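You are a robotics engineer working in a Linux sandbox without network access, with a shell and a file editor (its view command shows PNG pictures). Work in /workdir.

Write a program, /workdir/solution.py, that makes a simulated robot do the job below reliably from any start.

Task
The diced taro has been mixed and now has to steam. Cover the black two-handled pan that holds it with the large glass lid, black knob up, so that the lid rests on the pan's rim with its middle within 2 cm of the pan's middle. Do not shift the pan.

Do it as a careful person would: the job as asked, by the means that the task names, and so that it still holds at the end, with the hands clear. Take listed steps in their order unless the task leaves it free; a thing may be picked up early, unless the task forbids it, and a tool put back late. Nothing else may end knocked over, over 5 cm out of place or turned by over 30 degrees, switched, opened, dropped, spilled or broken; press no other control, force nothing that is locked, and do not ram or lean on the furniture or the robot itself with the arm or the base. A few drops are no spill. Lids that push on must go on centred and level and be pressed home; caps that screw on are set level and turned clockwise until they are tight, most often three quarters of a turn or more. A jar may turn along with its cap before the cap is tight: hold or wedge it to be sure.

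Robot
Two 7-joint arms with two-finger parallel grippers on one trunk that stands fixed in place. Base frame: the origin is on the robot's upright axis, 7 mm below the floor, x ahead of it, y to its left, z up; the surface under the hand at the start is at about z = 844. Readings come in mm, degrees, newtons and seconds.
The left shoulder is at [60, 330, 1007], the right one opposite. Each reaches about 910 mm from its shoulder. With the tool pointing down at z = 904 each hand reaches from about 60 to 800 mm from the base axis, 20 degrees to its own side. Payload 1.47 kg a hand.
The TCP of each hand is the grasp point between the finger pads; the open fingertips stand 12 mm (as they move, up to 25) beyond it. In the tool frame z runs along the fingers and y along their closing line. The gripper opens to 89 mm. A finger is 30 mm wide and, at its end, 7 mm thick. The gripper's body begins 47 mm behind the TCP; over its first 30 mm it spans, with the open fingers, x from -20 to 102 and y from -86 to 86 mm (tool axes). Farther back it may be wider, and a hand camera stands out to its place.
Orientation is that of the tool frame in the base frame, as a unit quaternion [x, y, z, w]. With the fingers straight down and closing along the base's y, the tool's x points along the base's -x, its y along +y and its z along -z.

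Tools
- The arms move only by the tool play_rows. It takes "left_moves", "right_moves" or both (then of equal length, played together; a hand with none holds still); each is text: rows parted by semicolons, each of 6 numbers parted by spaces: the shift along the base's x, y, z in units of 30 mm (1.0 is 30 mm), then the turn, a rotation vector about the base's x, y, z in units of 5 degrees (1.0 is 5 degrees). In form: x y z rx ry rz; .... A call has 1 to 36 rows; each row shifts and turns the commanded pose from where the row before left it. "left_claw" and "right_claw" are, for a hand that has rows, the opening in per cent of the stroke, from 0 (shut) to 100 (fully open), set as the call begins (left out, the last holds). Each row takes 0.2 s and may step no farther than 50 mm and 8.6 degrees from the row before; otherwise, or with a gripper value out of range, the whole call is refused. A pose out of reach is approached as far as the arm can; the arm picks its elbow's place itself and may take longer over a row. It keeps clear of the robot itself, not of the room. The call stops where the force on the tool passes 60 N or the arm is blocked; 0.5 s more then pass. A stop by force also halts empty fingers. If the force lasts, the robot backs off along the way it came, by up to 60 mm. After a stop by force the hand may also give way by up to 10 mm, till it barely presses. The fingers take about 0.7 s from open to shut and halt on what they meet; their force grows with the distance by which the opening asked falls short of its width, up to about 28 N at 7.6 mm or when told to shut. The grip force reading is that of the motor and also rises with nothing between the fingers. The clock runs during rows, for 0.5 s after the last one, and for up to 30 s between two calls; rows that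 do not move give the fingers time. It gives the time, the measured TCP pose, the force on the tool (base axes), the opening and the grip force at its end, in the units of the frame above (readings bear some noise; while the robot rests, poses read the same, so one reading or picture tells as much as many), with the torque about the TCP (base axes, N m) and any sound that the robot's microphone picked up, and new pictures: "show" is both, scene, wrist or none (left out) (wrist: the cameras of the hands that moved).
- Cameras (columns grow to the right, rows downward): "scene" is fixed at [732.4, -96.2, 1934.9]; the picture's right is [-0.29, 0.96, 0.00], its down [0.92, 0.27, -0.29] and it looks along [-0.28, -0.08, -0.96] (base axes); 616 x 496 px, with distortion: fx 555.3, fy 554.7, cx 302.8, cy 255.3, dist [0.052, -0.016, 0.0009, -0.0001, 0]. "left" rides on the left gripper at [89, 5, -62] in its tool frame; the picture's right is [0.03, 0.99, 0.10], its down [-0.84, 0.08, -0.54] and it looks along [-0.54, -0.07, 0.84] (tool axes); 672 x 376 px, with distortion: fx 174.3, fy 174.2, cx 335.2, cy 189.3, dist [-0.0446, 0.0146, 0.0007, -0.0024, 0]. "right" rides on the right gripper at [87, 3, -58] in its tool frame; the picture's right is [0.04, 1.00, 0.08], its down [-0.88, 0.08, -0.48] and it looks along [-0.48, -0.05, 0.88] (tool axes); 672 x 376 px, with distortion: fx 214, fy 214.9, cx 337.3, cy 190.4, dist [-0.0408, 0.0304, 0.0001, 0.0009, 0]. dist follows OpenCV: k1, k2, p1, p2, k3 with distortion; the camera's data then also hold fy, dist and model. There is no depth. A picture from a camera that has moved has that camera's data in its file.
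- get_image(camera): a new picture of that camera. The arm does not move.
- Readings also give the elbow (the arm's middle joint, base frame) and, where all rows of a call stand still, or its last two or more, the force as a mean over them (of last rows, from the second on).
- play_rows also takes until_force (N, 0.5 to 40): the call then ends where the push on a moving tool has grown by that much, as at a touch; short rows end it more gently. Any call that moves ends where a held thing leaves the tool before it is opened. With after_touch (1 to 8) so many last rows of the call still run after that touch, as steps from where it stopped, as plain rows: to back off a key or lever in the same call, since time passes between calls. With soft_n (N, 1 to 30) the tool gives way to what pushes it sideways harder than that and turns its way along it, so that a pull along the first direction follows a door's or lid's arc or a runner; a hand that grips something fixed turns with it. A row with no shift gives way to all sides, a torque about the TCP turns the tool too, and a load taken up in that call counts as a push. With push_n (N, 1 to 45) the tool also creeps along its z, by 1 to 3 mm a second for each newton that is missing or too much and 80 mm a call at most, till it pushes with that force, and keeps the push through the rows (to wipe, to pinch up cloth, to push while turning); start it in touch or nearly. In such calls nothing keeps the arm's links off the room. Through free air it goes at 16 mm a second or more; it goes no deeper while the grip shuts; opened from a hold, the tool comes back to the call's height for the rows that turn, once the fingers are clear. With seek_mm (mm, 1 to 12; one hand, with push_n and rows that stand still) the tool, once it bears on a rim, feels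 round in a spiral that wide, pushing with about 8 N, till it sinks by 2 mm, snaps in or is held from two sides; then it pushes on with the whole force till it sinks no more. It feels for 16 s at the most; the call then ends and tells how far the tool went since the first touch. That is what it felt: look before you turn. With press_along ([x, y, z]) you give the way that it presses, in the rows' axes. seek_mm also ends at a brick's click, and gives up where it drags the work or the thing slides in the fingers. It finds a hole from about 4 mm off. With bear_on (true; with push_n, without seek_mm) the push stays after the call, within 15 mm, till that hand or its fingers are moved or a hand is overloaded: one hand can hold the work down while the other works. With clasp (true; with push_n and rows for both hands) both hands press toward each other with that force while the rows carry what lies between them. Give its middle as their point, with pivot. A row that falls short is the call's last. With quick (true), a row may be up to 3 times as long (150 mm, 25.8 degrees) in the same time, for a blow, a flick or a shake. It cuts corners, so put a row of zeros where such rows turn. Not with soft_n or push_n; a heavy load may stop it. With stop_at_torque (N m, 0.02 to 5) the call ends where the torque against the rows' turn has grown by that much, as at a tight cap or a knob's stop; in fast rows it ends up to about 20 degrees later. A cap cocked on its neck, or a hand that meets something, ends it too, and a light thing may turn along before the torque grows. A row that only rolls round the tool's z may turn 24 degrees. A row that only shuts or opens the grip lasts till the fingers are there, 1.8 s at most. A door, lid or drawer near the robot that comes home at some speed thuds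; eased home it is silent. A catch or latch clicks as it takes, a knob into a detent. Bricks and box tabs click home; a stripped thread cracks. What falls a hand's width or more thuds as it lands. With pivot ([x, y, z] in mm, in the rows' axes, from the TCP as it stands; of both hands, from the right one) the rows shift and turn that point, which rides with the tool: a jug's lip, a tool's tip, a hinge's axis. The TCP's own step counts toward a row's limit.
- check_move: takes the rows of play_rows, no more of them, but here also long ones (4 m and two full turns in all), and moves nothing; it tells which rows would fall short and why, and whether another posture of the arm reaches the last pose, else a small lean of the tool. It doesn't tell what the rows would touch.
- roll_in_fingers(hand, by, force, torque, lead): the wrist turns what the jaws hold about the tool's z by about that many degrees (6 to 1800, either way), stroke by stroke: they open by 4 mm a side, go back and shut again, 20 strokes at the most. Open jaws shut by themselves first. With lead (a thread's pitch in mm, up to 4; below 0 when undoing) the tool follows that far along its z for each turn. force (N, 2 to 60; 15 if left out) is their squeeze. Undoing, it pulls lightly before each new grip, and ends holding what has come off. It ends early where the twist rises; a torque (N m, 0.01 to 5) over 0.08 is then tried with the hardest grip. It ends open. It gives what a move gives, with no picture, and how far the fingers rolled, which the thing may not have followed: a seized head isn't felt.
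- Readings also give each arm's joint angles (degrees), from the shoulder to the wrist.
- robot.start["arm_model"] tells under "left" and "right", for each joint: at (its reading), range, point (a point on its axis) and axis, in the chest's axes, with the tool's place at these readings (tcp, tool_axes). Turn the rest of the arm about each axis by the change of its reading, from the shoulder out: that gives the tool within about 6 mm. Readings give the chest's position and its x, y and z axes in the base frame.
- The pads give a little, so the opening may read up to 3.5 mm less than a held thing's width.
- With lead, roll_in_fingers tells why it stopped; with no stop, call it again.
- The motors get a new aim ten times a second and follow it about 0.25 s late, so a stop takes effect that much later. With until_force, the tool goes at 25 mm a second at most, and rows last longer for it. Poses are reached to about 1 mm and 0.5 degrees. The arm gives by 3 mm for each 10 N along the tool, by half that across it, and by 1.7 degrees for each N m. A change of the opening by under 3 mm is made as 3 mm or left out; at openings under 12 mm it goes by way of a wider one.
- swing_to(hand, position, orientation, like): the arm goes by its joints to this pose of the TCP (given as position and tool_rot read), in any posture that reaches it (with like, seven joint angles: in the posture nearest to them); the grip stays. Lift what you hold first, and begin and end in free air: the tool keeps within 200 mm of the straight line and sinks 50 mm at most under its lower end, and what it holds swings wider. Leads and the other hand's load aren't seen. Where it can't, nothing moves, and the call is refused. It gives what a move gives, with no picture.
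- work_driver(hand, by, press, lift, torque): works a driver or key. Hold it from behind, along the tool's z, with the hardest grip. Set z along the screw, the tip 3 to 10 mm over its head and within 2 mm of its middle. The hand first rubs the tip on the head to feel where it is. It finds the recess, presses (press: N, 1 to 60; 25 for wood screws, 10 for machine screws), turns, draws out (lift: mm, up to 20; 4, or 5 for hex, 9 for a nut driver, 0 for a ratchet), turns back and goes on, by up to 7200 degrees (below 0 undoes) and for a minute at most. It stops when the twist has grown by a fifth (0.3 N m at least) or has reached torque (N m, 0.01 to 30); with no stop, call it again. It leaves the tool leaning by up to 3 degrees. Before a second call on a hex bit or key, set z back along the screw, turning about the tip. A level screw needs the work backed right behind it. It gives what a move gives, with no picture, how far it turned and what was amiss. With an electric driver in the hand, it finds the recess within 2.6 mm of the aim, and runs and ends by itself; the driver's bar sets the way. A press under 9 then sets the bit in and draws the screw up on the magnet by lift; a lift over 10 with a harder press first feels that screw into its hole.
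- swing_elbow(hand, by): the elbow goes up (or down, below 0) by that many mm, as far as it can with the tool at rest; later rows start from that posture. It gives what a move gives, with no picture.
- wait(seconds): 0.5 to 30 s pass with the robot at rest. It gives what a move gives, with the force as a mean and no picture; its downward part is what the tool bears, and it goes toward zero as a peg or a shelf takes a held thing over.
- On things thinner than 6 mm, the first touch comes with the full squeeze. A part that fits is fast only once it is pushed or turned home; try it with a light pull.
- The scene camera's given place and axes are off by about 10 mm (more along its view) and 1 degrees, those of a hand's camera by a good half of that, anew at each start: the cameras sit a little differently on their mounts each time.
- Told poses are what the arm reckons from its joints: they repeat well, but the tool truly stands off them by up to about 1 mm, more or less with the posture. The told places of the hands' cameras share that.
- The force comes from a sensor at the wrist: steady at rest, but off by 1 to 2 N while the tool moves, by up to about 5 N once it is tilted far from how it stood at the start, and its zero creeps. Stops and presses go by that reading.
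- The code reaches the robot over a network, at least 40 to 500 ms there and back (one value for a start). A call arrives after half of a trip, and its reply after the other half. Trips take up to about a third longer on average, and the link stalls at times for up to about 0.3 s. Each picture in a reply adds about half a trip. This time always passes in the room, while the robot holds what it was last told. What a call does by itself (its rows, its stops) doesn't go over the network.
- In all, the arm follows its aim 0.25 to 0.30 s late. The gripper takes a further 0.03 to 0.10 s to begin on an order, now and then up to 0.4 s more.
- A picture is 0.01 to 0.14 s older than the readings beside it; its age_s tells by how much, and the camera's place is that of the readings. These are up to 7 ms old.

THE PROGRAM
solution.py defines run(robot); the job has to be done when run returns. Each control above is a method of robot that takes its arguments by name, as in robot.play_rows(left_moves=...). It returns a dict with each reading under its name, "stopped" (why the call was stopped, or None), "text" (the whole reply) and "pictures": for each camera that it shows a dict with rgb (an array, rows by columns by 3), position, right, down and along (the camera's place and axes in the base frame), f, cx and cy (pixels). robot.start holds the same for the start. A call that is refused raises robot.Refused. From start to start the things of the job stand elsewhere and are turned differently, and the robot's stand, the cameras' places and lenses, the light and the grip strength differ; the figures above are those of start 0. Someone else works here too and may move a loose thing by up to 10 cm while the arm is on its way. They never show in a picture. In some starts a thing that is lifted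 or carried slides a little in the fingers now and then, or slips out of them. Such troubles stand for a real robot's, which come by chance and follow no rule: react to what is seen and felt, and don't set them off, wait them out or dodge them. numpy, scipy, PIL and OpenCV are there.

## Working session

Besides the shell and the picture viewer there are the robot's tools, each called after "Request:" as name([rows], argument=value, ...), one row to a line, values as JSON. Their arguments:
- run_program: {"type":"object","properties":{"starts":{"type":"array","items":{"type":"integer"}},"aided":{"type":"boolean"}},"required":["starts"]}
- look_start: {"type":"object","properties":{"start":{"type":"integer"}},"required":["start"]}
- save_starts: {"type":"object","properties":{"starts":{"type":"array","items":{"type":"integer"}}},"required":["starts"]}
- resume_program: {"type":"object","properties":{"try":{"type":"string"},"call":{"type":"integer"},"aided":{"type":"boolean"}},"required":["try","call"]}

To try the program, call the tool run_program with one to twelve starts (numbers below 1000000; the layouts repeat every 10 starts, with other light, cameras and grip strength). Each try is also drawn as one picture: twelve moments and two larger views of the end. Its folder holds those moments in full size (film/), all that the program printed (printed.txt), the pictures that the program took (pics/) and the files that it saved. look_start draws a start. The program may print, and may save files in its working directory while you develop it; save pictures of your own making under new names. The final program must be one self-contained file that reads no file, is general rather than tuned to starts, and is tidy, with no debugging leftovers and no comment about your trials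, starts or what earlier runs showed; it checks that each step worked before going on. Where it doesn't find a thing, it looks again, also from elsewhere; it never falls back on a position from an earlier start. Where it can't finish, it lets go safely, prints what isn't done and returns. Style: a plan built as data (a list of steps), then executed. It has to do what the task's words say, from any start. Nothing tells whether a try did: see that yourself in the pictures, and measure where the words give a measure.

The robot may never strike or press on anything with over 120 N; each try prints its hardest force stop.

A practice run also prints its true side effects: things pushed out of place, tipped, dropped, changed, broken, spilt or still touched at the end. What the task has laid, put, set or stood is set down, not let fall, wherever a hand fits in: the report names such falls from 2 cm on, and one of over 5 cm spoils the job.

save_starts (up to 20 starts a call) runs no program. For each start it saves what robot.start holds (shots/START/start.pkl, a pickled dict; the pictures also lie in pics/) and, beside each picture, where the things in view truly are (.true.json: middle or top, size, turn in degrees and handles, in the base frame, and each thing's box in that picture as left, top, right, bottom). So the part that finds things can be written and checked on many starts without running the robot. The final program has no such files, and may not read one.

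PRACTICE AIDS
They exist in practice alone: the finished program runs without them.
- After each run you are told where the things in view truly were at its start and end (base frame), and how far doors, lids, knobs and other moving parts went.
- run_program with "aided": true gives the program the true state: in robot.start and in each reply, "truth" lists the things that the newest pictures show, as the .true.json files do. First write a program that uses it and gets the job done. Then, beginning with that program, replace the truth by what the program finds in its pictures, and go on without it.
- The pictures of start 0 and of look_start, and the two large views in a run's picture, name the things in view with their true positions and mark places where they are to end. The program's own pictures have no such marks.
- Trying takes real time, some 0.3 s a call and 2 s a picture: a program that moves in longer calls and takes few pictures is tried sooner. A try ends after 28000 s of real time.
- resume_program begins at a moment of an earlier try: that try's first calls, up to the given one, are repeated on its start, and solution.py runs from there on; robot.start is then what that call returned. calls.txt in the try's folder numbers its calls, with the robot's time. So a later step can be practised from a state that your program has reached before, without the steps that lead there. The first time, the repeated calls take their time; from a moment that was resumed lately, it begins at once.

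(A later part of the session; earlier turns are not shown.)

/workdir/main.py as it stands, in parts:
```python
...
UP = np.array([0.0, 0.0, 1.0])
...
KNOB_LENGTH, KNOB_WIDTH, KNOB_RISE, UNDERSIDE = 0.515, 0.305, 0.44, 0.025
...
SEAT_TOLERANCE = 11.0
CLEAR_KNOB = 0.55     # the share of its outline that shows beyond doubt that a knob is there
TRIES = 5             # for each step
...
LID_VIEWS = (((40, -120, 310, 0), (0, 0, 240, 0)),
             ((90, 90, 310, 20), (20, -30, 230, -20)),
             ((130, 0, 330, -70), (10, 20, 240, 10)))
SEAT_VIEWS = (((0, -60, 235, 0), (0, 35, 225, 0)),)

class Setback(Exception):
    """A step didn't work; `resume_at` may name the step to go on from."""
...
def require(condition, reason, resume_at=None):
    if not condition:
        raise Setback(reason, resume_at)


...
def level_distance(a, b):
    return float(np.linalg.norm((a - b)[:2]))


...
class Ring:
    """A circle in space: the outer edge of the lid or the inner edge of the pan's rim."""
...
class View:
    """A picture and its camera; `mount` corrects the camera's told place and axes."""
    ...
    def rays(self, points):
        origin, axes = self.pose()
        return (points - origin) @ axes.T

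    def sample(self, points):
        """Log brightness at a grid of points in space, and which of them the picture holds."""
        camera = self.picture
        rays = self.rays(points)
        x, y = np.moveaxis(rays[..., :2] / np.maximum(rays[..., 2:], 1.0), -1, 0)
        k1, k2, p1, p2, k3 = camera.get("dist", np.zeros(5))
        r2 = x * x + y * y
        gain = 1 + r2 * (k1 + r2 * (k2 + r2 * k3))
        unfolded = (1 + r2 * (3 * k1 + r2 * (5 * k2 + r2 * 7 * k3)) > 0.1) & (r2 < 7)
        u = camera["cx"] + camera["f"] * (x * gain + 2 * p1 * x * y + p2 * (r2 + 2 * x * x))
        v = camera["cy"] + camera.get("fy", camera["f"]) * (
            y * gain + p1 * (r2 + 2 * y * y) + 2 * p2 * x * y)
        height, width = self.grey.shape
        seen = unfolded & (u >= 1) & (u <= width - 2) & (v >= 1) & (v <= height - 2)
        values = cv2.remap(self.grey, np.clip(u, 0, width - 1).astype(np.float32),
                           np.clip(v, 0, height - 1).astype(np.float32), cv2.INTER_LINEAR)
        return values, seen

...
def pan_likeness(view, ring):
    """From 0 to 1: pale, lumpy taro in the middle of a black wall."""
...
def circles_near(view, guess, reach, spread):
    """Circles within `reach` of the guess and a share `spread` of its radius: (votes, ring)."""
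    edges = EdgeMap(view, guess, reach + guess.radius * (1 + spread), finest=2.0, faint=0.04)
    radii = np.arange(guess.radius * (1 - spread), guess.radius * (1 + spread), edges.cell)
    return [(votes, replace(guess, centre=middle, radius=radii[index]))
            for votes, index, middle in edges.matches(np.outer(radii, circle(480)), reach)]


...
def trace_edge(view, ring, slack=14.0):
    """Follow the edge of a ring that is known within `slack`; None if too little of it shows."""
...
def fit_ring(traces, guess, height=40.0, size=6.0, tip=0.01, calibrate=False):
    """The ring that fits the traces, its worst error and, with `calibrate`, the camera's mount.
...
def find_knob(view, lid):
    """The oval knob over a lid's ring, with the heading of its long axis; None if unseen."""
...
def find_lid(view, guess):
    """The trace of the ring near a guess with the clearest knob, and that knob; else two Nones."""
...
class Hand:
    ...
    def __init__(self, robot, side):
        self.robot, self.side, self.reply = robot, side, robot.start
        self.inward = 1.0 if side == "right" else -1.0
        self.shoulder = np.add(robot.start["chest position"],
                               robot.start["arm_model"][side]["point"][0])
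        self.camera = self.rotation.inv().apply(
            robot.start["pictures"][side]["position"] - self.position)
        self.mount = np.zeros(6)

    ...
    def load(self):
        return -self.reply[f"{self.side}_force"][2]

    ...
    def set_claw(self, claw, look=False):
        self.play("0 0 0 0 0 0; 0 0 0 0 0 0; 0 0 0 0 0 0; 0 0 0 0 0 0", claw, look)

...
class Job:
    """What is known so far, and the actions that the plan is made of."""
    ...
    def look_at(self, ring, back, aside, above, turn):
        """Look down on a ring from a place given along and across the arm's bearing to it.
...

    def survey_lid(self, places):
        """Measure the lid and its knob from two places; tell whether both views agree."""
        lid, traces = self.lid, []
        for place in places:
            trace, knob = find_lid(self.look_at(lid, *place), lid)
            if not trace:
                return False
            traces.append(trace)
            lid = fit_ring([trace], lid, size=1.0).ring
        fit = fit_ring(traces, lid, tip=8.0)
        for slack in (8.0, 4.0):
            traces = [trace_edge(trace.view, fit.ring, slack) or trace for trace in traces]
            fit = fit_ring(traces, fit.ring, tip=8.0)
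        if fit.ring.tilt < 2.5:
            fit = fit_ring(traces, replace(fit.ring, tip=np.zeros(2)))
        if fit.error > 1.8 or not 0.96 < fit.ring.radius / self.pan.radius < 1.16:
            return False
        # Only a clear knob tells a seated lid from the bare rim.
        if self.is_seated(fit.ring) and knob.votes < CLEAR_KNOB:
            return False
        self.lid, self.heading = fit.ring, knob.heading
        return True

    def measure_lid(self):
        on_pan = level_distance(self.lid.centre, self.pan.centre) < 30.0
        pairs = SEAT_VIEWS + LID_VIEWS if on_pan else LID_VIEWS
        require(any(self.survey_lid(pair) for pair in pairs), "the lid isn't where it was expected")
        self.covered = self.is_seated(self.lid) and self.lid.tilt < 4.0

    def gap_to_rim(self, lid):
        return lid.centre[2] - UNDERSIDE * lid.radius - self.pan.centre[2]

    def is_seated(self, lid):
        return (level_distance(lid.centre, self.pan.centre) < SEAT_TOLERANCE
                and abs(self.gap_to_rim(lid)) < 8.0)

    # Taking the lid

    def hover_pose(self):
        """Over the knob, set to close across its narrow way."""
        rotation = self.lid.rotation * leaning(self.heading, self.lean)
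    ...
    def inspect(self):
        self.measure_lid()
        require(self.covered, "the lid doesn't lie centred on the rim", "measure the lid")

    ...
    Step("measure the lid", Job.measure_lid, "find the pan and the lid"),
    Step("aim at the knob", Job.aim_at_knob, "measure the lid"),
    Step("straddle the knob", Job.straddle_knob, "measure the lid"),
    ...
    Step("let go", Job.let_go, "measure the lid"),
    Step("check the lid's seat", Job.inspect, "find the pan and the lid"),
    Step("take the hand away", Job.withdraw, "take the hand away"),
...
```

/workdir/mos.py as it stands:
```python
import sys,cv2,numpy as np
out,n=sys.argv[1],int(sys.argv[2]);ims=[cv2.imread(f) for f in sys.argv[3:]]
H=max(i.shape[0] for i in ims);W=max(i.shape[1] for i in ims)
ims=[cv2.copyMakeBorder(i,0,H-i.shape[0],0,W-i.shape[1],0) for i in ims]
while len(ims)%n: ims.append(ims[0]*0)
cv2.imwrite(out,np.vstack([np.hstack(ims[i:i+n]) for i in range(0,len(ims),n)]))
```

```bash
cd /workdir && cat > t10.py <<'E'
# knob sightings against the ring fit: surveys, hover and seat views
import glob,pickle,sys,numpy as np
from main import *
np.set_printoptions(precision=1,suppress=True,linewidth=200)
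for f in sys.argv[1:]:
    print(f[5:-8]);pics=[]
    for n,k,r in pickle.load(open(f,'rb')):
        if n!='STEP':
            if r.get('pictures') and 'right' in r['pictures']: pics.append(r['pictures']['right'])
            continue
        if k in('measure the lid','aim at the knob',"check the lid's seat"):
            lid=Ring(**r['lid']);pan=Ring(**r['pan']);o=[]
            if k[0]=='c': lid=Ring('lid',pan.centre+UNDERSIDE*R0*UP,R0)
            else: R0=lid.radius
            for p in pics[:2] if k[0]=='c' else pics[-2:]:
                v=View(p,r['mount']);kn=find_knob(v,lid);o+=[kn and ('%.2f'%kn.votes,(kn.middle-lid.knob)[:2])]
                if k[0]=='c': c=circles_near(v,pan,150,.04)[0];o+=['rim %.2f'%c[0],(c[1].centre-pan.centre)[:2]]
            print('  ',k[:5],*[str(x).replace('array','') for x in o])
        pics=[]
E
python3 t10.py runs/005*/log.pkl runs/004_start3/log.pkl
```

```text
005_start20
   measu ('0.66', ([1., 1.])) ('0.64', ([0., 0.]))
   aim a ('0.78', ([-0.8,  0.8]))
   measu ('0.60', ([ 1.1, -2.2])) ('0.66', ([0., 0.]))
   aim a ('0.76', ([-0.8,  0.8]))
   check ('0.74', ([ 0.8, -1.6])) rim 0.74 [2. 2.] ('0.74', ([0.8, 1.6])) rim 0.69 [-4.  2.]
   measu ('0.67', ([-0.8,  0.8])) ('0.78', ([0., 0.]))
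005_start22
   measu ('0.73', ([ 1.3, -2.7])) ('0.73', ([-0. , -0.9]))
   aim a ('0.84', ([0.8, 1.6]))
   check ('0.81', ([ 0. , -1.8])) rim 0.62 [-2. -4.] ('0.78', ([-0.8,  1.6])) rim 0.74 [-2. -2.]
005_start24
   measu ('0.51', ([ 1.3, -1.3])) ('0.53', ([0. , 0.8]))
   aim a ('0.70', ([0., 0.]))
   measu ('0.53', ([1.3, 0. ])) ('0.52', ([0. , 0.8]))
   aim a ('0.68', ([0.8, 0.8]))
   check ('0.64', ([-1.7, -1.7])) rim 0.69 [-2. -2.] ('0.77', ([-1.6,  0.8])) rim 0.75 [-2.  0.]
005_start25
   measu ('0.57', ([0., 0.])) ('0.59', ([-0. , -1.6]))
   aim a ('0.71', ([0., 0.]))
   check ('0.79', ([ 0.8, -0.8])) rim 0.69 [ 0. -4.] ('0.84', ([0. , 0.8])) rim 0.74 [ 0. -2.]
005_start27
   measu ('0.70', ([ 0.8, -0. ])) ('0.65', ([ 0.8, -0. ]))
   aim a ('0.64', ([ 0. , -0.8]))
   check ('0.81', ([ 0.8, -0.8])) rim 0.70 [2. 6.] ('0.77', ([0. , 0.8])) rim 0.75 [-2.  4.]
005_start28
   measu ('0.66', ([ 1., -2.])) ('0.60', ([ 0. , -0.8]))
   aim a ('0.76', ([0.8, 0.8]))
   check ('0.63', ([ 0.8, -0.8])) rim 0.72 [ 0. -2.] ('0.84', ([-0.8,  1.6])) rim 0.74 [-0.  2.]
004_start3
   measu ('0.54', ([ 1.2, -1.2])) ('0.63', ([0.8, 0. ]))
   aim a ('0.53', ([-0.8,  0.8]))
   measu ('0.58', ([0., 0.])) ('0.60', ([0.8, 0.8]))
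   aim a ('0.54', ([0.8, 0. ]))
   measu ('0.50', ([1.5, 0. ])) ('0.62', ([0., 0.]))
   aim a ('0.53', ([0. , 0.8]))
   measu None None
   measu ('0.83', ([-1.2,  0. ])) ('0.55', ([-0. ,  0.8]))
   aim a ('0.56', ([-0.8,  0.8]))
   check ('0.66', ([ 1.2, -2.5])) rim 0.75 [ 0. -2.] ('0.73', ([0.8, 0.8])) rim 0.73 [-0.  2.]
```

```bash
cd /workdir && python3 - <<'E'
s=open('main.py').read()
def rep(a,b):
    global s
    assert s.count(a)==1,(s.count(a),a)
    s=s.replace(a,b)
def between(a,b,new):
    global s
    i=s.index(a);j=s.index(b,i);s=s[:i]+new+s[j:]
rep('SEAT_VIEWS = (((0, -60, 235, 0), (0, 35, 225, 0)),)','SEAT_VIEWS = ((0, -60, 235, 0), (0, 35, 225, 0))')
rep('CLEAR_KNOB = 0.55     #','CLEAR_KNOB = 0.5      #')
between('    def survey_lid(','    def gap_to_rim(','''    def survey_lid(self, places):
        """Measure the lid and its knob from two places; tell whether both views agree."""
        lid, traces, knob_points = self.lid, [], []
        for place in places:
            trace, knob = find_lid(self.look_at(lid, *place), lid)
            if not trace:
                return False
            traces.append(trace)
            knob_points.append(knob.middle)
            lid = fit_ring([trace], lid, size=1.0).ring
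        fit = fit_ring(traces, lid, tip=8.0)
        for slack in (8.0, 4.0):
            traces = [trace_edge(trace.view, fit.ring, slack) or trace for trace in traces]
            fit = fit_ring(traces, fit.ring, tip=8.0)
        if fit.ring.tilt < 2.5:
            fit = fit_ring(traces, replace(fit.ring, tip=np.zeros(2)))
        knob_error = max(trace.view.apart(point, fit.ring.knob)
                         for trace, point in zip(traces, knob_points))
        if fit.error > 1.8 or knob_error > 7.0 or abs(fit.ring.radius / self.pan.radius - 1.06) > 0.1:
            return False
        self.lid, self.heading = fit.ring, knob.heading
        return True

    def check_cover(self):
        """Tell whether the knob, seen from two places, stands over the taro as on a seated lid."""
        seat = Ring("lid", self.pan.centre + UNDERSIDE * self.lid.radius * UP, self.lid.radius)
        if level_distance(self.lid.centre, seat.centre) > 30.0:
            return False
        shifts = []
        for place in SEAT_VIEWS:
            view = self.look_at(seat, *place)
            knob = find_knob(view, seat)
            if not (knob and knob.votes > CLEAR_KNOB and pan_likeness(view, self.pan) > 0.4):
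                return False
            shifts.append(knob.middle - seat.knob)
        self.lid = replace(seat, centre=seat.centre + np.mean(shifts, axis=0))
        # A knob that stands too high or too low seems to be at two different places.
        self.covered = self.is_seated(self.lid) and level_distance(*shifts) < 7.5
        return self.covered

    def measure_lid(self):
        if not self.check_cover():
            require(any(self.survey_lid(places) for places in LID_VIEWS),
                    "the lid isn't where it was expected")
            self.check_cover()

''')
rep('''        self.measure_lid()
        require(self.covered, "the lid doesn't lie centred on the rim", "measure the lid")''','''        require(self.check_cover(), "the lid doesn't lie centred on the rim")''')
rep('''Job.inspect, "find the pan and the lid")''','''Job.inspect, "measure the lid")''')
rep('''    def sample(self, points):''','''    def apart(self, point, other):
        """How far the line of sight to one point passes from another."""
        ray, target = self.rays(np.array([point, other]))
        return np.linalg.norm(np.cross(ray, target)) / np.linalg.norm(ray)

    def sample(self, points):''')
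open('main.py','w').write(s)
E
cat > drop.py <<'E'


# practice only: lets the lid go part way along the first carry, to exercise the recovery
_bring = Job.bring_over_pan
def _dropping(job, **options):
    if not hasattr(job, 'dropped'):
        job.dropped = True
        short = SHORT[int(job.robot.start['right_position'][0] * 10) % len(SHORT)]
        way = (job.lid.centre - job.pan.centre) * [1, 1, 0]
        pan = job.pan
        job.pan = replace(pan, centre=pan.centre + way * short / np.linalg.norm(way))
        try: _bring(job)
        finally: job.pan = pan
        job.hand.set_claw(60); job.hand.set_claw(60)
        raise Setback('test drop %d short' % short)
    _bring(job, **options)
Job.bring_over_pan = _dropping
E
(cat main.py drop.py; echo "SHORT=[40,80,130,190]"; cat wrap.py) > solution.py; python3 -c "import solution"; awk 'length>100' main.py
python3 - <<'E'
import pickle
for s in range(20): print(s,int(pickle.load(open(f'/workdir/shots/{s}/start.pkl','rb'))['right_position'][0]*10)%4,end=' | ')
E
```

```text
        if fit.error > 1.8 or knob_error > 7.0 or abs(fit.ring.radius / self.pan.radius - 1.06) > 0.1:
0 0 | 1 1 | 2 3 | 3 2 | 4 1 | 5 0 | 6 2 | 7 1 | 8 3 | 9 2 | 10 1 | 11 0 | 12 2 | 13 0 | 14 1 | 15 2 | 16 0 | 17 3 | 18 2 | 19 2 | 
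```

Request:
run_program(starts=[0,1,2,3], aided=true)

```text
start 0: the program ran to its end; ended at 80 s after 25 calls; force stops 0; side effects: pan lid was dropped, not set down; picture: runs/006_start0/film.png
truly, at the start (base frame, mm): glass pan lid middle [336.0, -26.0, 877.0], turned -78.0 degrees; rim of the kadai top [729.0, -227.0, 947.0], turned -172.0 degrees; front left burner knob middle [501.0, -49.0, 860.0], turned to 0.0 degrees (shut 0.0, open 180.0); back left burner knob middle [497.0, -131.0, 860.0], turned to 0.0 degrees (shut 0.0, open 180.0); back right burner knob middle [489.0, -293.0, 860.0], turned to 0.0 degrees (shut 0.0, open 180.0); large burner cap middle [640.0, 36.0, 856.0], turned -93.0 degrees; middle burner knob middle [493.0, -212.0, 860.0], turned to 0.0 degrees (shut 0.0, open 180.0); front right burner knob middle [484.0, -375.0, 860.0], turned to 0.0 degrees (shut 0.0, open 180.0)
truly, at the end (base frame, mm): glass pan lid middle [717.0, -222.0, 983.0], turned -172.0 degrees; trivet middle [357.0, 415.0, 853.0], turned -72.0 degrees; dish cloth middle [427.0, 675.0, 857.0], its own corners [[405.0, 703.0, 845.0], [361.0, 638.0, 858.0], [396.0, 577.0, 847.0], [505.0, 679.0, 845.0]], 37% lying open; front right burner knob middle [484.0, -375.0, 860.0], turned to 0.0 degrees (shut 0.0, open 180.0)
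truly, parts that move: front left burner knob turns from 0 (shut) to 180 (open) degrees: 0 at the start, 0 to 0 on the way, 0 at the end; back left burner knob turns from 0 (shut) to 180 (open) degrees: 0 at the start, 0 to 0 on the way, 0 at the end; back right burner knob turns from 0 (shut) to 180 (open) degrees: 0 at the start, 0 to 0 on the way, 0 at the end; middle burner knob turns from 0 (shut) to 180 (open) degrees: 0 at the start, 0 to 0 on the way, 0 at the end; front right burner knob turns from 0 (shut) to 180 (open) degrees: 0 at the start, 0 to 0 on the way, 0 at the end; glass hob cover turns from 0 (shut) to 93 (open) degrees: 87.1 at the start, 87.1 to 87.1 on the way, 87.1 at the end
Setback in 'carry the lid over the pan': test drop 40 short.
Done: the lid rests on the rim, 10 mm from the pan's middle.

start 1: the program ran to its end; ended at 459 s after 135 calls; force stops 0; side effects: pan lid was dropped, not set down; picture: runs/006_start1/film.png
truly, at the start (base frame, mm): glass pan lid middle [366.0, 54.0, 840.0], turned -100.0 degrees; rim of the kadai top [729.0, -179.0, 908.0], turned 163.0 degrees; front left burner knob middle [516.0, 11.0, 824.0], turned to 0.0 degrees (shut 0.0, open 180.0); back left burner knob middle [510.0, -68.0, 824.0], turned to 0.0 degrees (shut 0.0, open 180.0); middle burner knob middle [505.0, -147.0, 824.0], turned to 0.0 degrees (shut 0.0, open 180.0); back right burner knob middle [499.0, -226.0, 824.0], turned to 0.0 degrees (shut 0.0, open 180.0); front right burner knob middle [493.0, -305.0, 824.0], turned to 0.0 degrees (shut 0.0, open 180.0); large burner cap middle [654.0, 93.0, 820.0], turned -93.0 degrees; trivet middle [441.0, 412.0, 817.0], turned -126.0 degrees
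truly, at the end (base frame, mm): glass pan lid middle [621.0, -93.0, 910.0], turned -153.0 degrees; rim of the kadai top [732.0, -180.0, 908.0], turned 162.0 degrees; trivet middle [441.0, 412.0, 817.0], turned -126.0 degrees; dish cloth middle [457.0, 716.0, 821.0], its own corners [[436.0, 744.0, 810.0], [392.0, 682.0, 822.0], [425.0, 622.0, 811.0], [533.0, 719.0, 810.0]], 37% lying open; wooden spatula middle [569.0, -625.0, 817.0], turned -10.0 degrees
truly, parts that move: front left burner knob turns from 0 (shut) to 180 (open) degrees: 0 at the start, 0 to 0 on the way, 0 at the end; back left burner knob turns from 0 (shut) to 180 (open) degrees: 0 at the start, 0 to 1.8 on the way, 1.8 at the end; middle burner knob turns from 0 (shut) to 180 (open) degrees: 0 at the start, 0 to 0 on the way, -0 at the end; back right burner knob turns from 0 (shut) to 180 (open) degrees: 0 at the start, 0 to 0 on the way, 0 at the end; front right burner knob turns from 0 (shut) to 180 (open) degrees: 0 at the start, 0 to 0 on the way, 0 at the end; glass hob cover turns from 0 (shut) to 93 (open) degrees: 87.2 at the start, 87.2 to 87.2 on the way, 87.2 at the end
Setback in 'lift the lid': the arm stopped in row 6 (right hand): the held thing left the tool; the commanded pose is now the measured one.
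Setback in 'carry the lid over the pan': test drop 80 short.
Setback in 'measure the lid': the lid isn't where it was expected.
Setback in 'measure the lid': the lid isn't where it was expected.
Setback in 'measure the lid': the lid isn't where it was expected.
Setback in 'measure the lid': the lid isn't where it was expected.
Setback in 'measure the lid': the lid isn't where it was expected.
Not done: measure the lid, aim at the knob, straddle the knob, grip the knob, take the lid's weight, lift the lid, carry the lid over the pan, lower the lid onto the rim, let go, check the lid's seat, take the hand away.

start 2: the program ran to its end; ended at 333 s after 93 calls; force stops 0; side effects: none; picture: runs/006_start2/film.png
truly, at the start (base frame, mm): glass pan lid middle [352.0, 143.0, 875.0], turned 97.0 degrees; rim of the kadai top [756.0, -130.0, 945.0], turned -92.0 degrees; middle burner knob middle [520.0, -118.0, 858.0], turned to 0.0 degrees (shut 0.0, open 180.0); back right burner knob middle [516.0, -199.0, 858.0], turned to 0.0 degrees (shut 0.0, open 180.0); back left burner knob middle [525.0, -37.0, 858.0], turned to 0.0 degrees (shut 0.0, open 180.0); front right burner knob middle [511.0, -280.0, 858.0], turned to 0.0 degrees (shut 0.0, open 180.0); front left burner knob middle [530.0, 45.0, 858.0], turned to 0.0 degrees (shut 0.0, open 180.0); trivet middle [441.0, 453.0, 852.0], turned -33.0 degrees; large burner cap middle [669.0, 129.0, 855.0], turned -93.0 degrees
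truly, at the end (base frame, mm): glass pan lid middle [502.0, -6.0, 908.0], turned 40.0 degrees; rim of the kadai top [716.0, -129.0, 950.0], turned -96.0 degrees; trivet middle [441.0, 453.0, 852.0], turned -33.0 degrees; dish cloth middle [460.0, 767.0, 856.0], its own corners [[438.0, 796.0, 844.0], [394.0, 732.0, 857.0], [428.0, 670.0, 845.0], [538.0, 771.0, 844.0]], 37% lying open; wooden spatula middle [566.0, -604.0, 851.0], turned -8.0 degrees; steel cup of turmeric middle [556.0, -723.0, 861.0], turned -93.0 degrees
truly, parts that move: middle burner knob turns from 0 (shut) to 180 (open) degrees: 0 at the start, 0 to 0 on the way, 0 at the end; back right burner knob turns from 0 (shut) to 180 (open) degrees: 0 at the start, 0 to 0 on the way, 0 at the end; back left burner knob turns from 0 (shut) to 180 (open) degrees: 0 at the start, 0 to 0 on the way, 0 at the end; front right burner knob turns from 0 (shut) to 180 (open) degrees: 0 at the start, 0 to 0 on the way, 0 at the end; front left burner knob turns from 0 (shut) to 180 (open) degrees: 0 at the start, 0 to 0.1 on the way, 0.1 at the end; glass hob cover turns from 0 (shut) to 93 (open) degrees: 90.8 at the start, 90.8 to 90.8 on the way, 90.8 at the end
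Setback in 'carry the lid over the pan': test drop 190 short.
Setback in 'measure the lid': the lid isn't where it was expected.
Setback in 'measure the lid': the lid isn't where it was expected.
Setback in 'measure the pan': the pan isn't where it was seen.
Setback in 'measure the pan': the pan isn't where it was seen.
Setback in 'measure the pan': the pan isn't where it was seen.
Setback in 'measure the pan': the pan isn't where it was seen.
Setback in 'measure the pan': the pan isn't where it was seen.
Not done: measure the pan, measure the lid, aim at the knob, straddle the knob, grip the knob, take the lid's weight, lift the lid, carry the lid over the pan, lower the lid onto the rim, let go, check the lid's seat, take the hand away.

start 3: the program ran to its end; ended at 125 s after 37 calls; force stops 0; side effects: none; picture: runs/006_start3/film.png
truly, at the start (base frame, mm): glass pan lid middle [306.0, -9.0, 850.0], turned -6.0 degrees; rim of the kadai top [710.0, -62.0, 920.0], turned 17.0 degrees; front left burner knob middle [469.0, 92.0, 833.0], turned to 0.0 degrees (shut 0.0, open 180.0); back left burner knob middle [476.0, 12.0, 833.0], turned to 0.0 degrees (shut 0.0, open 180.0); back right burner knob middle [490.0, -149.0, 833.0], turned to 0.0 degrees (shut 0.0, open 180.0); front right burner knob middle [497.0, -229.0, 833.0], turned to 0.0 degrees (shut 0.0, open 180.0); middle burner knob middle [483.0, -68.0, 833.0], turned to 0.0 degrees (shut 0.0, open 180.0); large burner cap middle [594.0, 195.0, 830.0], turned -85.0 degrees; left pan support middle [707.0, 208.0, 836.0], turned -85.0 degrees
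truly, at the end (base frame, mm): glass pan lid middle [711.0, -61.0, 952.0], turned 22.0 degrees; trivet middle [292.0, 487.0, 827.0], turned -43.0 degrees; dish cloth middle [298.0, 791.0, 831.0], its own corners [[273.0, 816.0, 819.0], [239.0, 747.0, 832.0], [281.0, 691.0, 821.0], [374.0, 806.0, 819.0]], 37% lying open; steel serving bowl middle [508.0, 799.0, 855.0], turned -85.0 degrees; steel cup of turmeric middle [603.0, -657.0, 836.0], turned -85.0 degrees
truly, parts that move: front left burner knob turns from 0 (shut) to 180 (open) degrees: 0 at the start, 0 to 0 on the way, 0 at the end; back left burner knob turns from 0 (shut) to 180 (open) degrees: 0 at the start, 0 to 0 on the way, 0 at the end; back right burner knob turns from 0 (shut) to 180 (open) degrees: 0 at the start, 0 to 0 on the way, 0 at the end; front right burner knob turns from 0 (shut) to 180 (open) degrees: 0 at the start, 0 to 0 on the way, 0 at the end; middle burner knob turns from 0 (shut) to 180 (open) degrees: 0 at the start, 0 to 0.1 on the way, 0.1 at the end; glass hob cover turns from 0 (shut) to 93 (open) degrees: 89.3 at the start, 89.3 to 89.3 on the way, 89.3 at the end
Setback in 'carry the lid over the pan': test drop 130 short.
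Done: the lid rests on the rim, 2 mm from the pan's middle.
```

```bash
cd /workdir && for s in 0 1 2 3; do echo == $s; sed -n '/^carry/,$p' runs/006_start$s/notes.txt | grep -v '^move the' | cut -c1-125 | head -12; done; ls runs/006_start1/film; ls runs/006_start1/pics | grep png | tr '\n' ' ' | cut -c1-700; echo; ls runs/006_start2/pics | grep png | tr '\n' ' '| cut -c1-700
```

```text
== 0
carry the  t60 lid[336.5 -24.8 1012.3 127.9 0.5] h104 pan[728.4 -227.4 956.9 122.2 0.0] tcp[692, -209, 1060] op53 F-0.1 ([717
measure th t75 lid[719.2 -223.4 960.1 129.1 0.0] h9 pan[728.4 -227.4 956.9 122.2 0.0] tcp[670, -198, 1095] op89 F-0.0 ([717.0
take the h t80 lid[719.2 -223.4 960.1 129.1 0.0] h9 pan[728.4 -227.4 956.9 122.2 0.0] tcp[329, -560, 1220] op89 F-0.1 ([717.0
== 1
carry the  t86 lid[371.4 52.2 974.0 124.5 0.8] h80 pan[729.6 -178.7 918.0 118.7 0.0] tcp[660, -136, 1019] op54 F0.3 ([618.0, 
measure th t106 lid[595.9 -91.6 858.0 124.5 0.0] h80 pan[729.6 -178.7 918.0 118.7 0.0] tcp[434, -108, 1095] op89 F0.3 ([621.0
find the p t154 lid[731.5 -181.9 909.4 126.0 0.0] h80 pan[731.5 -181.9 909.4 120.0 0.0] tcp[330, -561, 1186] op89 F0.4 ([621.
measure th t177 lid[731.5 -181.9 909.4 126.0 0.0] h80 pan[732.2 -179.7 918.0 118.8 0.0] tcp[679, -199, 1033] op89 F-0.1 ([621
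measure th t191 lid[731.5 -181.9 909.4 126.0 0.0] h80 pan[732.2 -179.7 918.0 118.8 0.0] tcp[570, -168, 1145] op89 F0.3 ([621.
find the p t240 lid[728.8 -182.3 910.0 126.0 0.0] h80 pan[728.8 -182.3 910.0 120.0 0.0] tcp[330, -560, 1185] op89 F0.5 ([621.
measure th t264 lid[728.8 -182.3 910.0 126.0 0.0] h80 pan[732.2 -179.9 918.1 118.7 0.0] tcp[679, -199, 1032] op89 F0.1 ([621.
measure th t277 lid[728.8 -182.3 910.0 126.0 0.0] h80 pan[732.2 -179.9 918.1 118.7 0.0] tcp[567, -167, 1148] op89 F0.6 ([621.
find the p t325 lid[728.7 -182.2 909.9 126.0 0.0] h80 pan[728.7 -182.2 909.9 120.0 0.0] tcp[330, -560, 1186] op89 F0.1 ([621.
measure th t349 lid[728.7 -182.2 909.9 126.0 0.0] h80 pan[732.3 -179.8 917.9 118.9 0.0] tcp[679, -198, 1033] op89 F0.1 ([621.
measure th t363 lid[728.7 -182.2 909.9 126.0 0.0] h80 pan[732.3 -179.8 917.9 118.9 0.0] tcp[566, -168, 1146] op89 F0.2 ([621.
find the p t411 lid[728.7 -182.3 909.9 126.0 0.0] h80 pan[728.7 -182.3 909.9 120.0 0.0] tcp[330, -560, 1186] op89 F0.3 ([621.
== 2
carry the  t60 lid[352.1 141.7 1016.0 128.9 0.0] h94 pan[754.8 -130.2 961.3 120.1 0.0] tcp[596, -23, 1062] op53 F-0.3 ([575.0
measure th t79 lid[531.1 21.5 901.3 128.9 0.0] h94 pan[754.8 -130.2 961.3 120.1 0.0] tcp[365, -16, 1137] op89 F-0.3 ([575.0, 
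find the p t95 lid[612.6 -63.6 868.5 126.0 0.0] h94 pan[754.6 -130.7 963.2 120.0 0.0] tcp[330, -561, 1193] op89 F-0.1 ([575.0
measure th t122 lid[612.6 -63.6 868.5 126.0 0.0] h94 pan[754.8 -131.0 960.7 120.5 0.0] tcp[692, -150, 1091] op89 F-0.4 ([575.
measure th t137 lid[612.6 -63.6 868.5 126.0 0.0] h94 pan[754.8 -131.0 960.7 120.5 0.0] tcp[452, -80, 1108] op89 F-0.2 ([502.0
find the p t154 lid[515.4 -12.4 880.3 126.0 0.0] h94 pan[746.9 -147.2 957.5 120.0 0.0] tcp[331, -561, 1192] op89 F-0.5 ([502.
measure th t170 lid[515.4 -12.4 880.3 126.0 0.0] h94 pan[746.9 -147.2 957.5 120.0 0.0] tcp[571, -169, 1158] op89 F-0.9 ([502.
find the p t218 lid[746.9 -147.2 957.5 126.0 0.0] h94 pan[746.9 -147.2 957.5 120.0 0.0] tcp[330, -560, 1193] op89 F-0.6 ([502
measure th t232 lid[746.9 -147.2 957.5 126.0 0.0] h94 pan[746.9 -147.2 957.5 120.0 0.0] tcp[572, -170, 1157] op89 F-0.8 ([502
find the p t248 lid[519.2 -10.1 872.5 126.0 0.0] h94 pan[746.9 -147.2 957.5 120.0 0.0] tcp[330, -560, 1193] op89 F-0.6 ([502.
measure th t265 lid[519.2 -10.1 872.5 126.0 0.0] h94 pan[746.9 -147.2 957.5 120.0 0.0] tcp[572, -170, 1158] op89 F-0.9 ([502.
find the p t280 lid[519.3 -12.2 872.3 126.0 0.0] h94 pan[746.9 -147.2 957.5 120.0 0.0] tcp[330, -560, 1193] op89 F-0.7 ([502.
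== 3
carry the  t63 lid[304.7 -9.2 973.5 126.8 0.4] h-6 pan[709.0 -62.6 918.1 120.4 0.0] tcp[579, -46, 1033] op54 F0.9 ([425.0, -6
measure th t76 lid[428.3 -69.1 835.2 125.7 5.9] h18 pan[709.0 -62.6 918.1 120.4 0.0] tcp[392, -100, 979] op89 F0.9 ([425.0, -
aim at the t80 lid[429.5 -68.8 834.8 125.7 5.9] h18 pan[709.0 -62.6 918.1 120.4 0.0] tcp[417, -70, 947] op64 F0.9 ([425.0, -6
straddle t t88 lid[429.5 -68.8 834.8 125.7 5.9] h18 pan[709.0 -62.6 918.1 120.4 0.0] tcp[421, -71, 894] op64 F1.0 ([426.0, -6
grip the k t91 lid[431.3 -69.4 835.4 125.7 6.5] h18 pan[709.0 -62.6 918.1 120.4 0.0] tcp[422, -70, 894] op39 F0.4 ([428.0, -6
take the l t94 lid[430.7 -70.1 851.4 125.7 6.4] h18 pan[709.0 -62.6 918.1 120.4 0.0] tcp[421, -72, 910] op39 F6.3 ([428.0, -7
lift the l t98 lid[425.4 -70.1 972.2 125.7 1.9] h18 pan[709.0 -62.6 918.1 120.4 0.0] tcp[421, -71, 1031] op39 F6.3 ([424.0, -
carry the  t103 lid[708.5 -63.2 967.5 125.7 1.5] h18 pan[711.0 -62.3 918.2 120.4 0.0] tcp[706, -64, 1032] op39 F6.6 ([708.0, 
lower the  t109 lid[709.6 -61.8 922.2 125.7 1.5] h18 pan[711.0 -62.3 918.2 120.4 0.0] tcp[708, -62, 986] op39 F5.4 ([711.0, -
let go     t114 lid[709.6 -61.8 922.2 125.7 1.5] h18 pan[711.0 -62.3 918.2 120.4 0.0] tcp[708, -63, 1056] op76 F0.5 ([711.0, 
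check the  t119 lid[710.2 -60.7 921.3 125.7 0.0] h18 pan[711.0 -62.3 918.2 120.4 0.0] tcp[651, -52, 1054] op88 F0.8 ([711.0, 
take the h t125 lid[710.2 -60.7 921.3 125.7 0.0] h18 pan[711.0 -62.3 918.2 120.4 0.0] tcp[330, -560, 1158] op88 F0.5 ([711.0,
00_0s.png
01_27s.png
02_52s.png
03_76s.png
04_106s.png
05_130s.png
06_174s.png
07_212s.png
08_267s.png
09_303s.png
10_371s.png
11_459s.png
000_left.png 000_right.png 000_scene.png 003_right.png 005_right.png 007_right.png 008_right.png 010_right.png 011_right.png 017_right.png 018_right.png 019_right.png 021_right.png 026_right.png 027_right.png 029_right.png 034_right.png 035_right.png 036_right.png 038_right.png 047_right.png 048_right.png 050_right.png 051_right.png 056_scene.png 057_right.png 060_left.png 063_right.png 066_left.png 068_right.png 071_left.png 075_right.png 076_right.png 078_right.png 079_right.png 080_right.png 081_right.png 083_right.png 084_right.png 088_scene.png 089_right.png 091_left.png 094_right.png 097_left.png 099_right.png 102_left.png 105_right.png 107_right.png 108_right.png 109_right.png 110_rig

000_left.png 000_right.png 000_scene.png 003_right.png 005_right.png 007_right.png 008_right.png 010_right.png 011_right.png 017_right.png 018_right.png 019_right.png 021_right.png 030_right.png 032_right.png 033_right.png 035_right.png 040_scene.png 041_right.png 044_left.png 048_right.png 050_right.png 052_right.png 053_right.png 054_right.png 056_right.png 057_right.png 061_scene.png 062_right.png 065_left.png 069_right.png 073_scene.png 074_right.png 076_left.png 079_right.png 082_left.png 084_right.png 087_left.png 091_right.png 094_scene.png 095_right.png 097_left.png 101_right.png 105_scene.png 106_right.png 108_left.png 112_right.png 115_scene.png 116_right.png 118_left.png 122_right
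```

View /workdir/runs/006_start2/film.png

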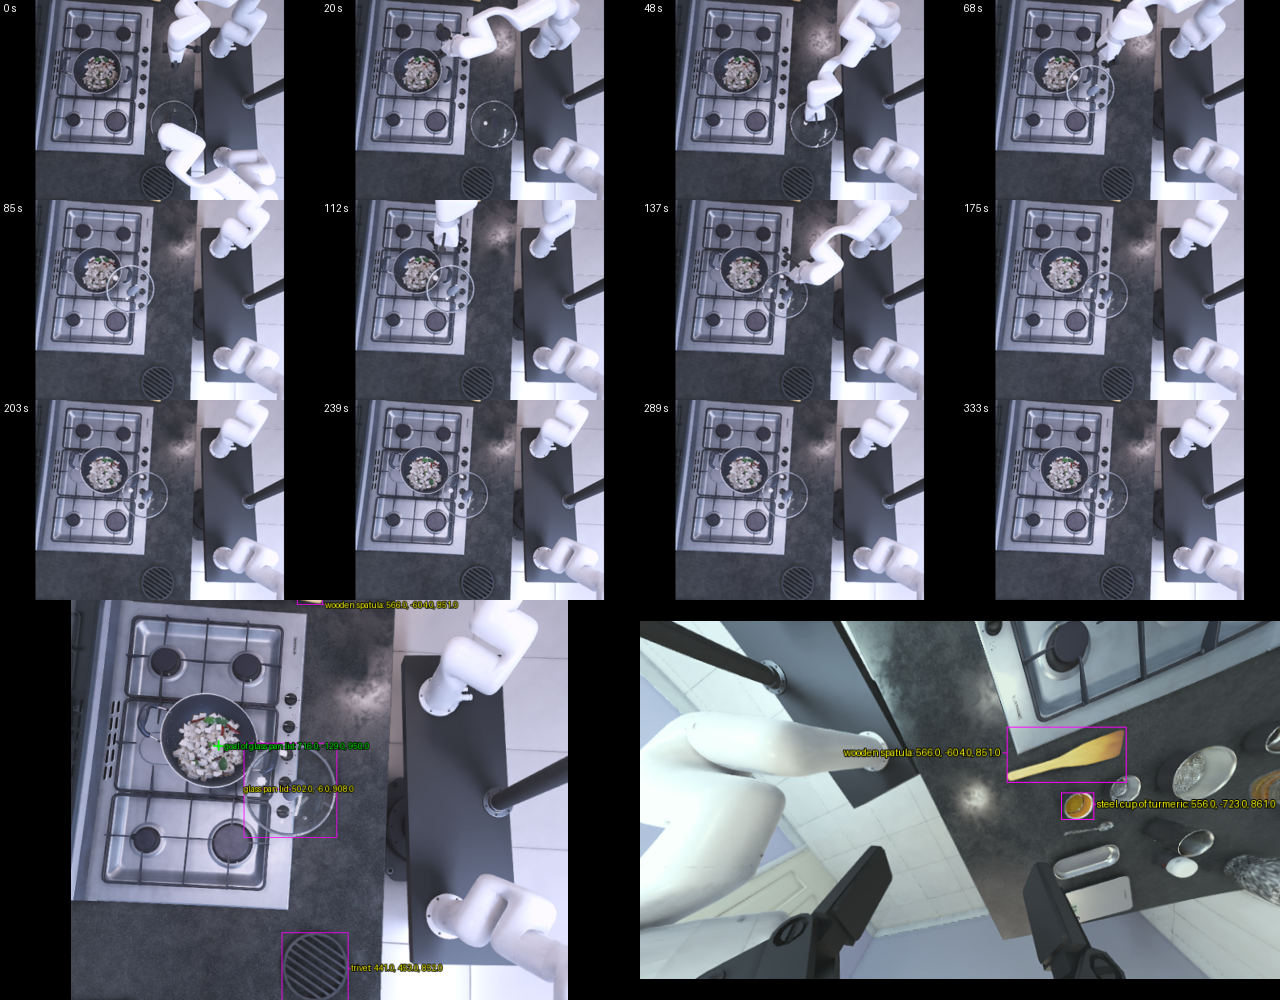

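```bash
cd /workdir && cat > lg.py <<'E'
import pickle,sys,numpy as np
log=pickle.load(open(sys.argv[1]+'/log.pkl','rb'));a,b=float(sys.argv[2]),float(sys.argv[3]);T={};i=-1
for n,k,r in log:
    if n=='STEP':
        if a<=t<=b: print('--',k)
        continue
    t=r.get('time',0);i+=1
    tr=r.get('truth') or []
    for x in (tr['things'] if isinstance(tr,dict) else tr): T[x['name']]=x
    L=T.get('glass pan lid');P=T.get('rim of the kadai')
    if a<=t<=b: print(i,t,r.get('right_position'),r.get('right_force'),r.get('right_opening'),list(r.get('pictures') or []),L and (L['centre'],L['tilt']),P and P['top'],r.get('stopped') or '',r.get('sound') or '')
E
python3 lg.py runs/006_start2 55 80; python3 lg.py runs/006_start2 120 140;  python3 lg.py runs/006_start1 84 107
cd runs; python3 ../mos.py ../pics/m17.png 2 006_start2/pics/0{30,32,53,56}_right.png 006_start1/pics/0{47,48,50,51}_right.png
```

```text
15 56.5 [595.4, -23.2, 1061.7] [-0.1, 0.0, -5.2] 39.6 [] ([598.0, -22.0, 1033.0], 0) [756.0, -130.0, 945.0]  
16 58.2 [595.5, -23.1, 1062.2] [0.3, 0.0, 0.2] 52.9 [] ([575.0, -24.0, 952.0], 25) [756.0, -131.0, 945.0]  
17 59.7 [595.6, -22.9, 1062.2] [0.6, -0.1, 0.3] 52.9 [] ([575.0, -24.0, 952.0], 25) [756.0, -131.0, 945.0]  
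-- carry the lid over the pan
18 61.6 [595.6, -22.9, 1062.2] [0.4, 0.0, 0.7] 0.0 [] ([575.0, -24.0, 952.0], 25) [756.0, -131.0, 945.0]  
19 63.7 [595.6, -22.9, 1062.2] [0.6, -0.1, 0.3] 76.0 [] ([575.0, -24.0, 952.0], 25) [756.0, -131.0, 945.0]  
20 65.8 [595.3, -23.4, 1132.2] [0.4, -0.1, 0.4] 76.0 [] ([575.0, -24.0, 952.0], 25) [756.0, -131.0, 945.0]  
21 68.0 [513.3, -142.1, 1116.1] [0.2, -0.2, 1.0] 88.9 ['right'] ([575.0, -24.0, 952.0], 25) [756.0, -131.0, 945.0]  
22 70.6 [518.9, -77.1, 1019.9] [0.6, 0.2, 0.6] 88.9 ['right'] ([575.0, -24.0, 952.0], 25) [756.0, -131.0, 945.0]  
23 73.9 [367.2, -20.8, 1117.1] [0.2, -0.4, 0.5] 88.9 ['right'] ([575.0, -24.0, 952.0], 25) [756.0, -131.0, 945.0]  
24 79.1 [364.9, -16.0, 1136.6] [0.1, 0.5, 0.3] 88.9 ['right'] ([575.0, -24.0, 952.0], 25) [756.0, -131.0, 945.0]  
-- measure the lid
35 122.3 [692.1, -149.7, 1090.7] [0.6, 0.2, 0.4] 88.9 ['right'] ([575.0, -24.0, 952.0], 25) [756.0, -131.0, 945.0]  
-- measure the pan
36 124.6 [576.4, -214.9, 1087.2] [0.2, 0.0, 0.8] 88.9 ['right'] ([575.0, -24.0, 952.0], 25) [756.0, -131.0, 945.0]  
37 128.5 [624.5, 90.4, 910.1] [0.5, 0.1, 0.9] 88.9 ['right'] ([502.0, -6.0, 908.0], 17) [716.0, -129.0, 950.0]  
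38 132.3 [452.4, -63.2, 1086.2] [0.4, 0.1, 0.5] 88.9 ['right'] ([502.0, -6.0, 908.0], 17) [716.0, -129.0, 950.0]  
39 137.3 [452.5, -79.7, 1107.6] [0.5, 0.5, 0.2] 88.9 ['right'] ([502.0, -6.0, 908.0], 17) [716.0, -129.0, 950.0]  
-- measure the lid
29 85.0 [660.0, -135.7, 1019.1] [0.2, -0.1, -0.3] 53.6 [] ([618.0, -99.0, 911.0], 32) [732.0, -180.0, 908.0]  
30 86.4 [660.0, -135.7, 1019.2] [0.2, 0.1, -0.3] 53.6 [] ([618.0, -99.0, 911.0], 32) [732.0, -180.0, 908.0]  
-- carry the lid over the pan
31 88.2 [660.0, -135.7, 1019.2] [0.3, -0.1, -0.2] 0.0 [] ([618.0, -99.0, 911.0], 32) [732.0, -180.0, 908.0]  
32 90.2 [660.0, -135.7, 1019.2] [0.3, -0.1, -0.2] 75.7 [] ([618.0, -99.0, 911.0], 32) [732.0, -180.0, 908.0]  
33 92.2 [659.9, -136.0, 1089.2] [0.3, -0.2, -0.4] 75.7 [] ([618.0, -99.0, 911.0], 32) [732.0, -180.0, 908.0]  
34 94.4 [560.6, -245.9, 1074.4] [0.1, -0.1, -0.1] 88.7 ['right'] ([618.0, -99.0, 911.0], 32) [732.0, -180.0, 908.0]  
35 97.2 [569.2, -132.2, 922.3] [-0.3, -0.9, 4.3] 89.6 ['right'] ([621.0, -92.0, 910.0], 32) [732.0, -180.0, 908.0]  
36 100.2 [441.0, -89.5, 1072.3] [0.4, -0.1, -0.3] 88.7 ['right'] ([621.0, -93.0, 910.0], 32) [732.0, -180.0, 908.0]  
37 105.6 [434.4, -107.8, 1095.0] [0.3, 0.0, -0.3] 88.7 ['right'] ([621.0, -93.0, 910.0], 32) [732.0, -180.0, 908.0]  
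-- measure the lid
```

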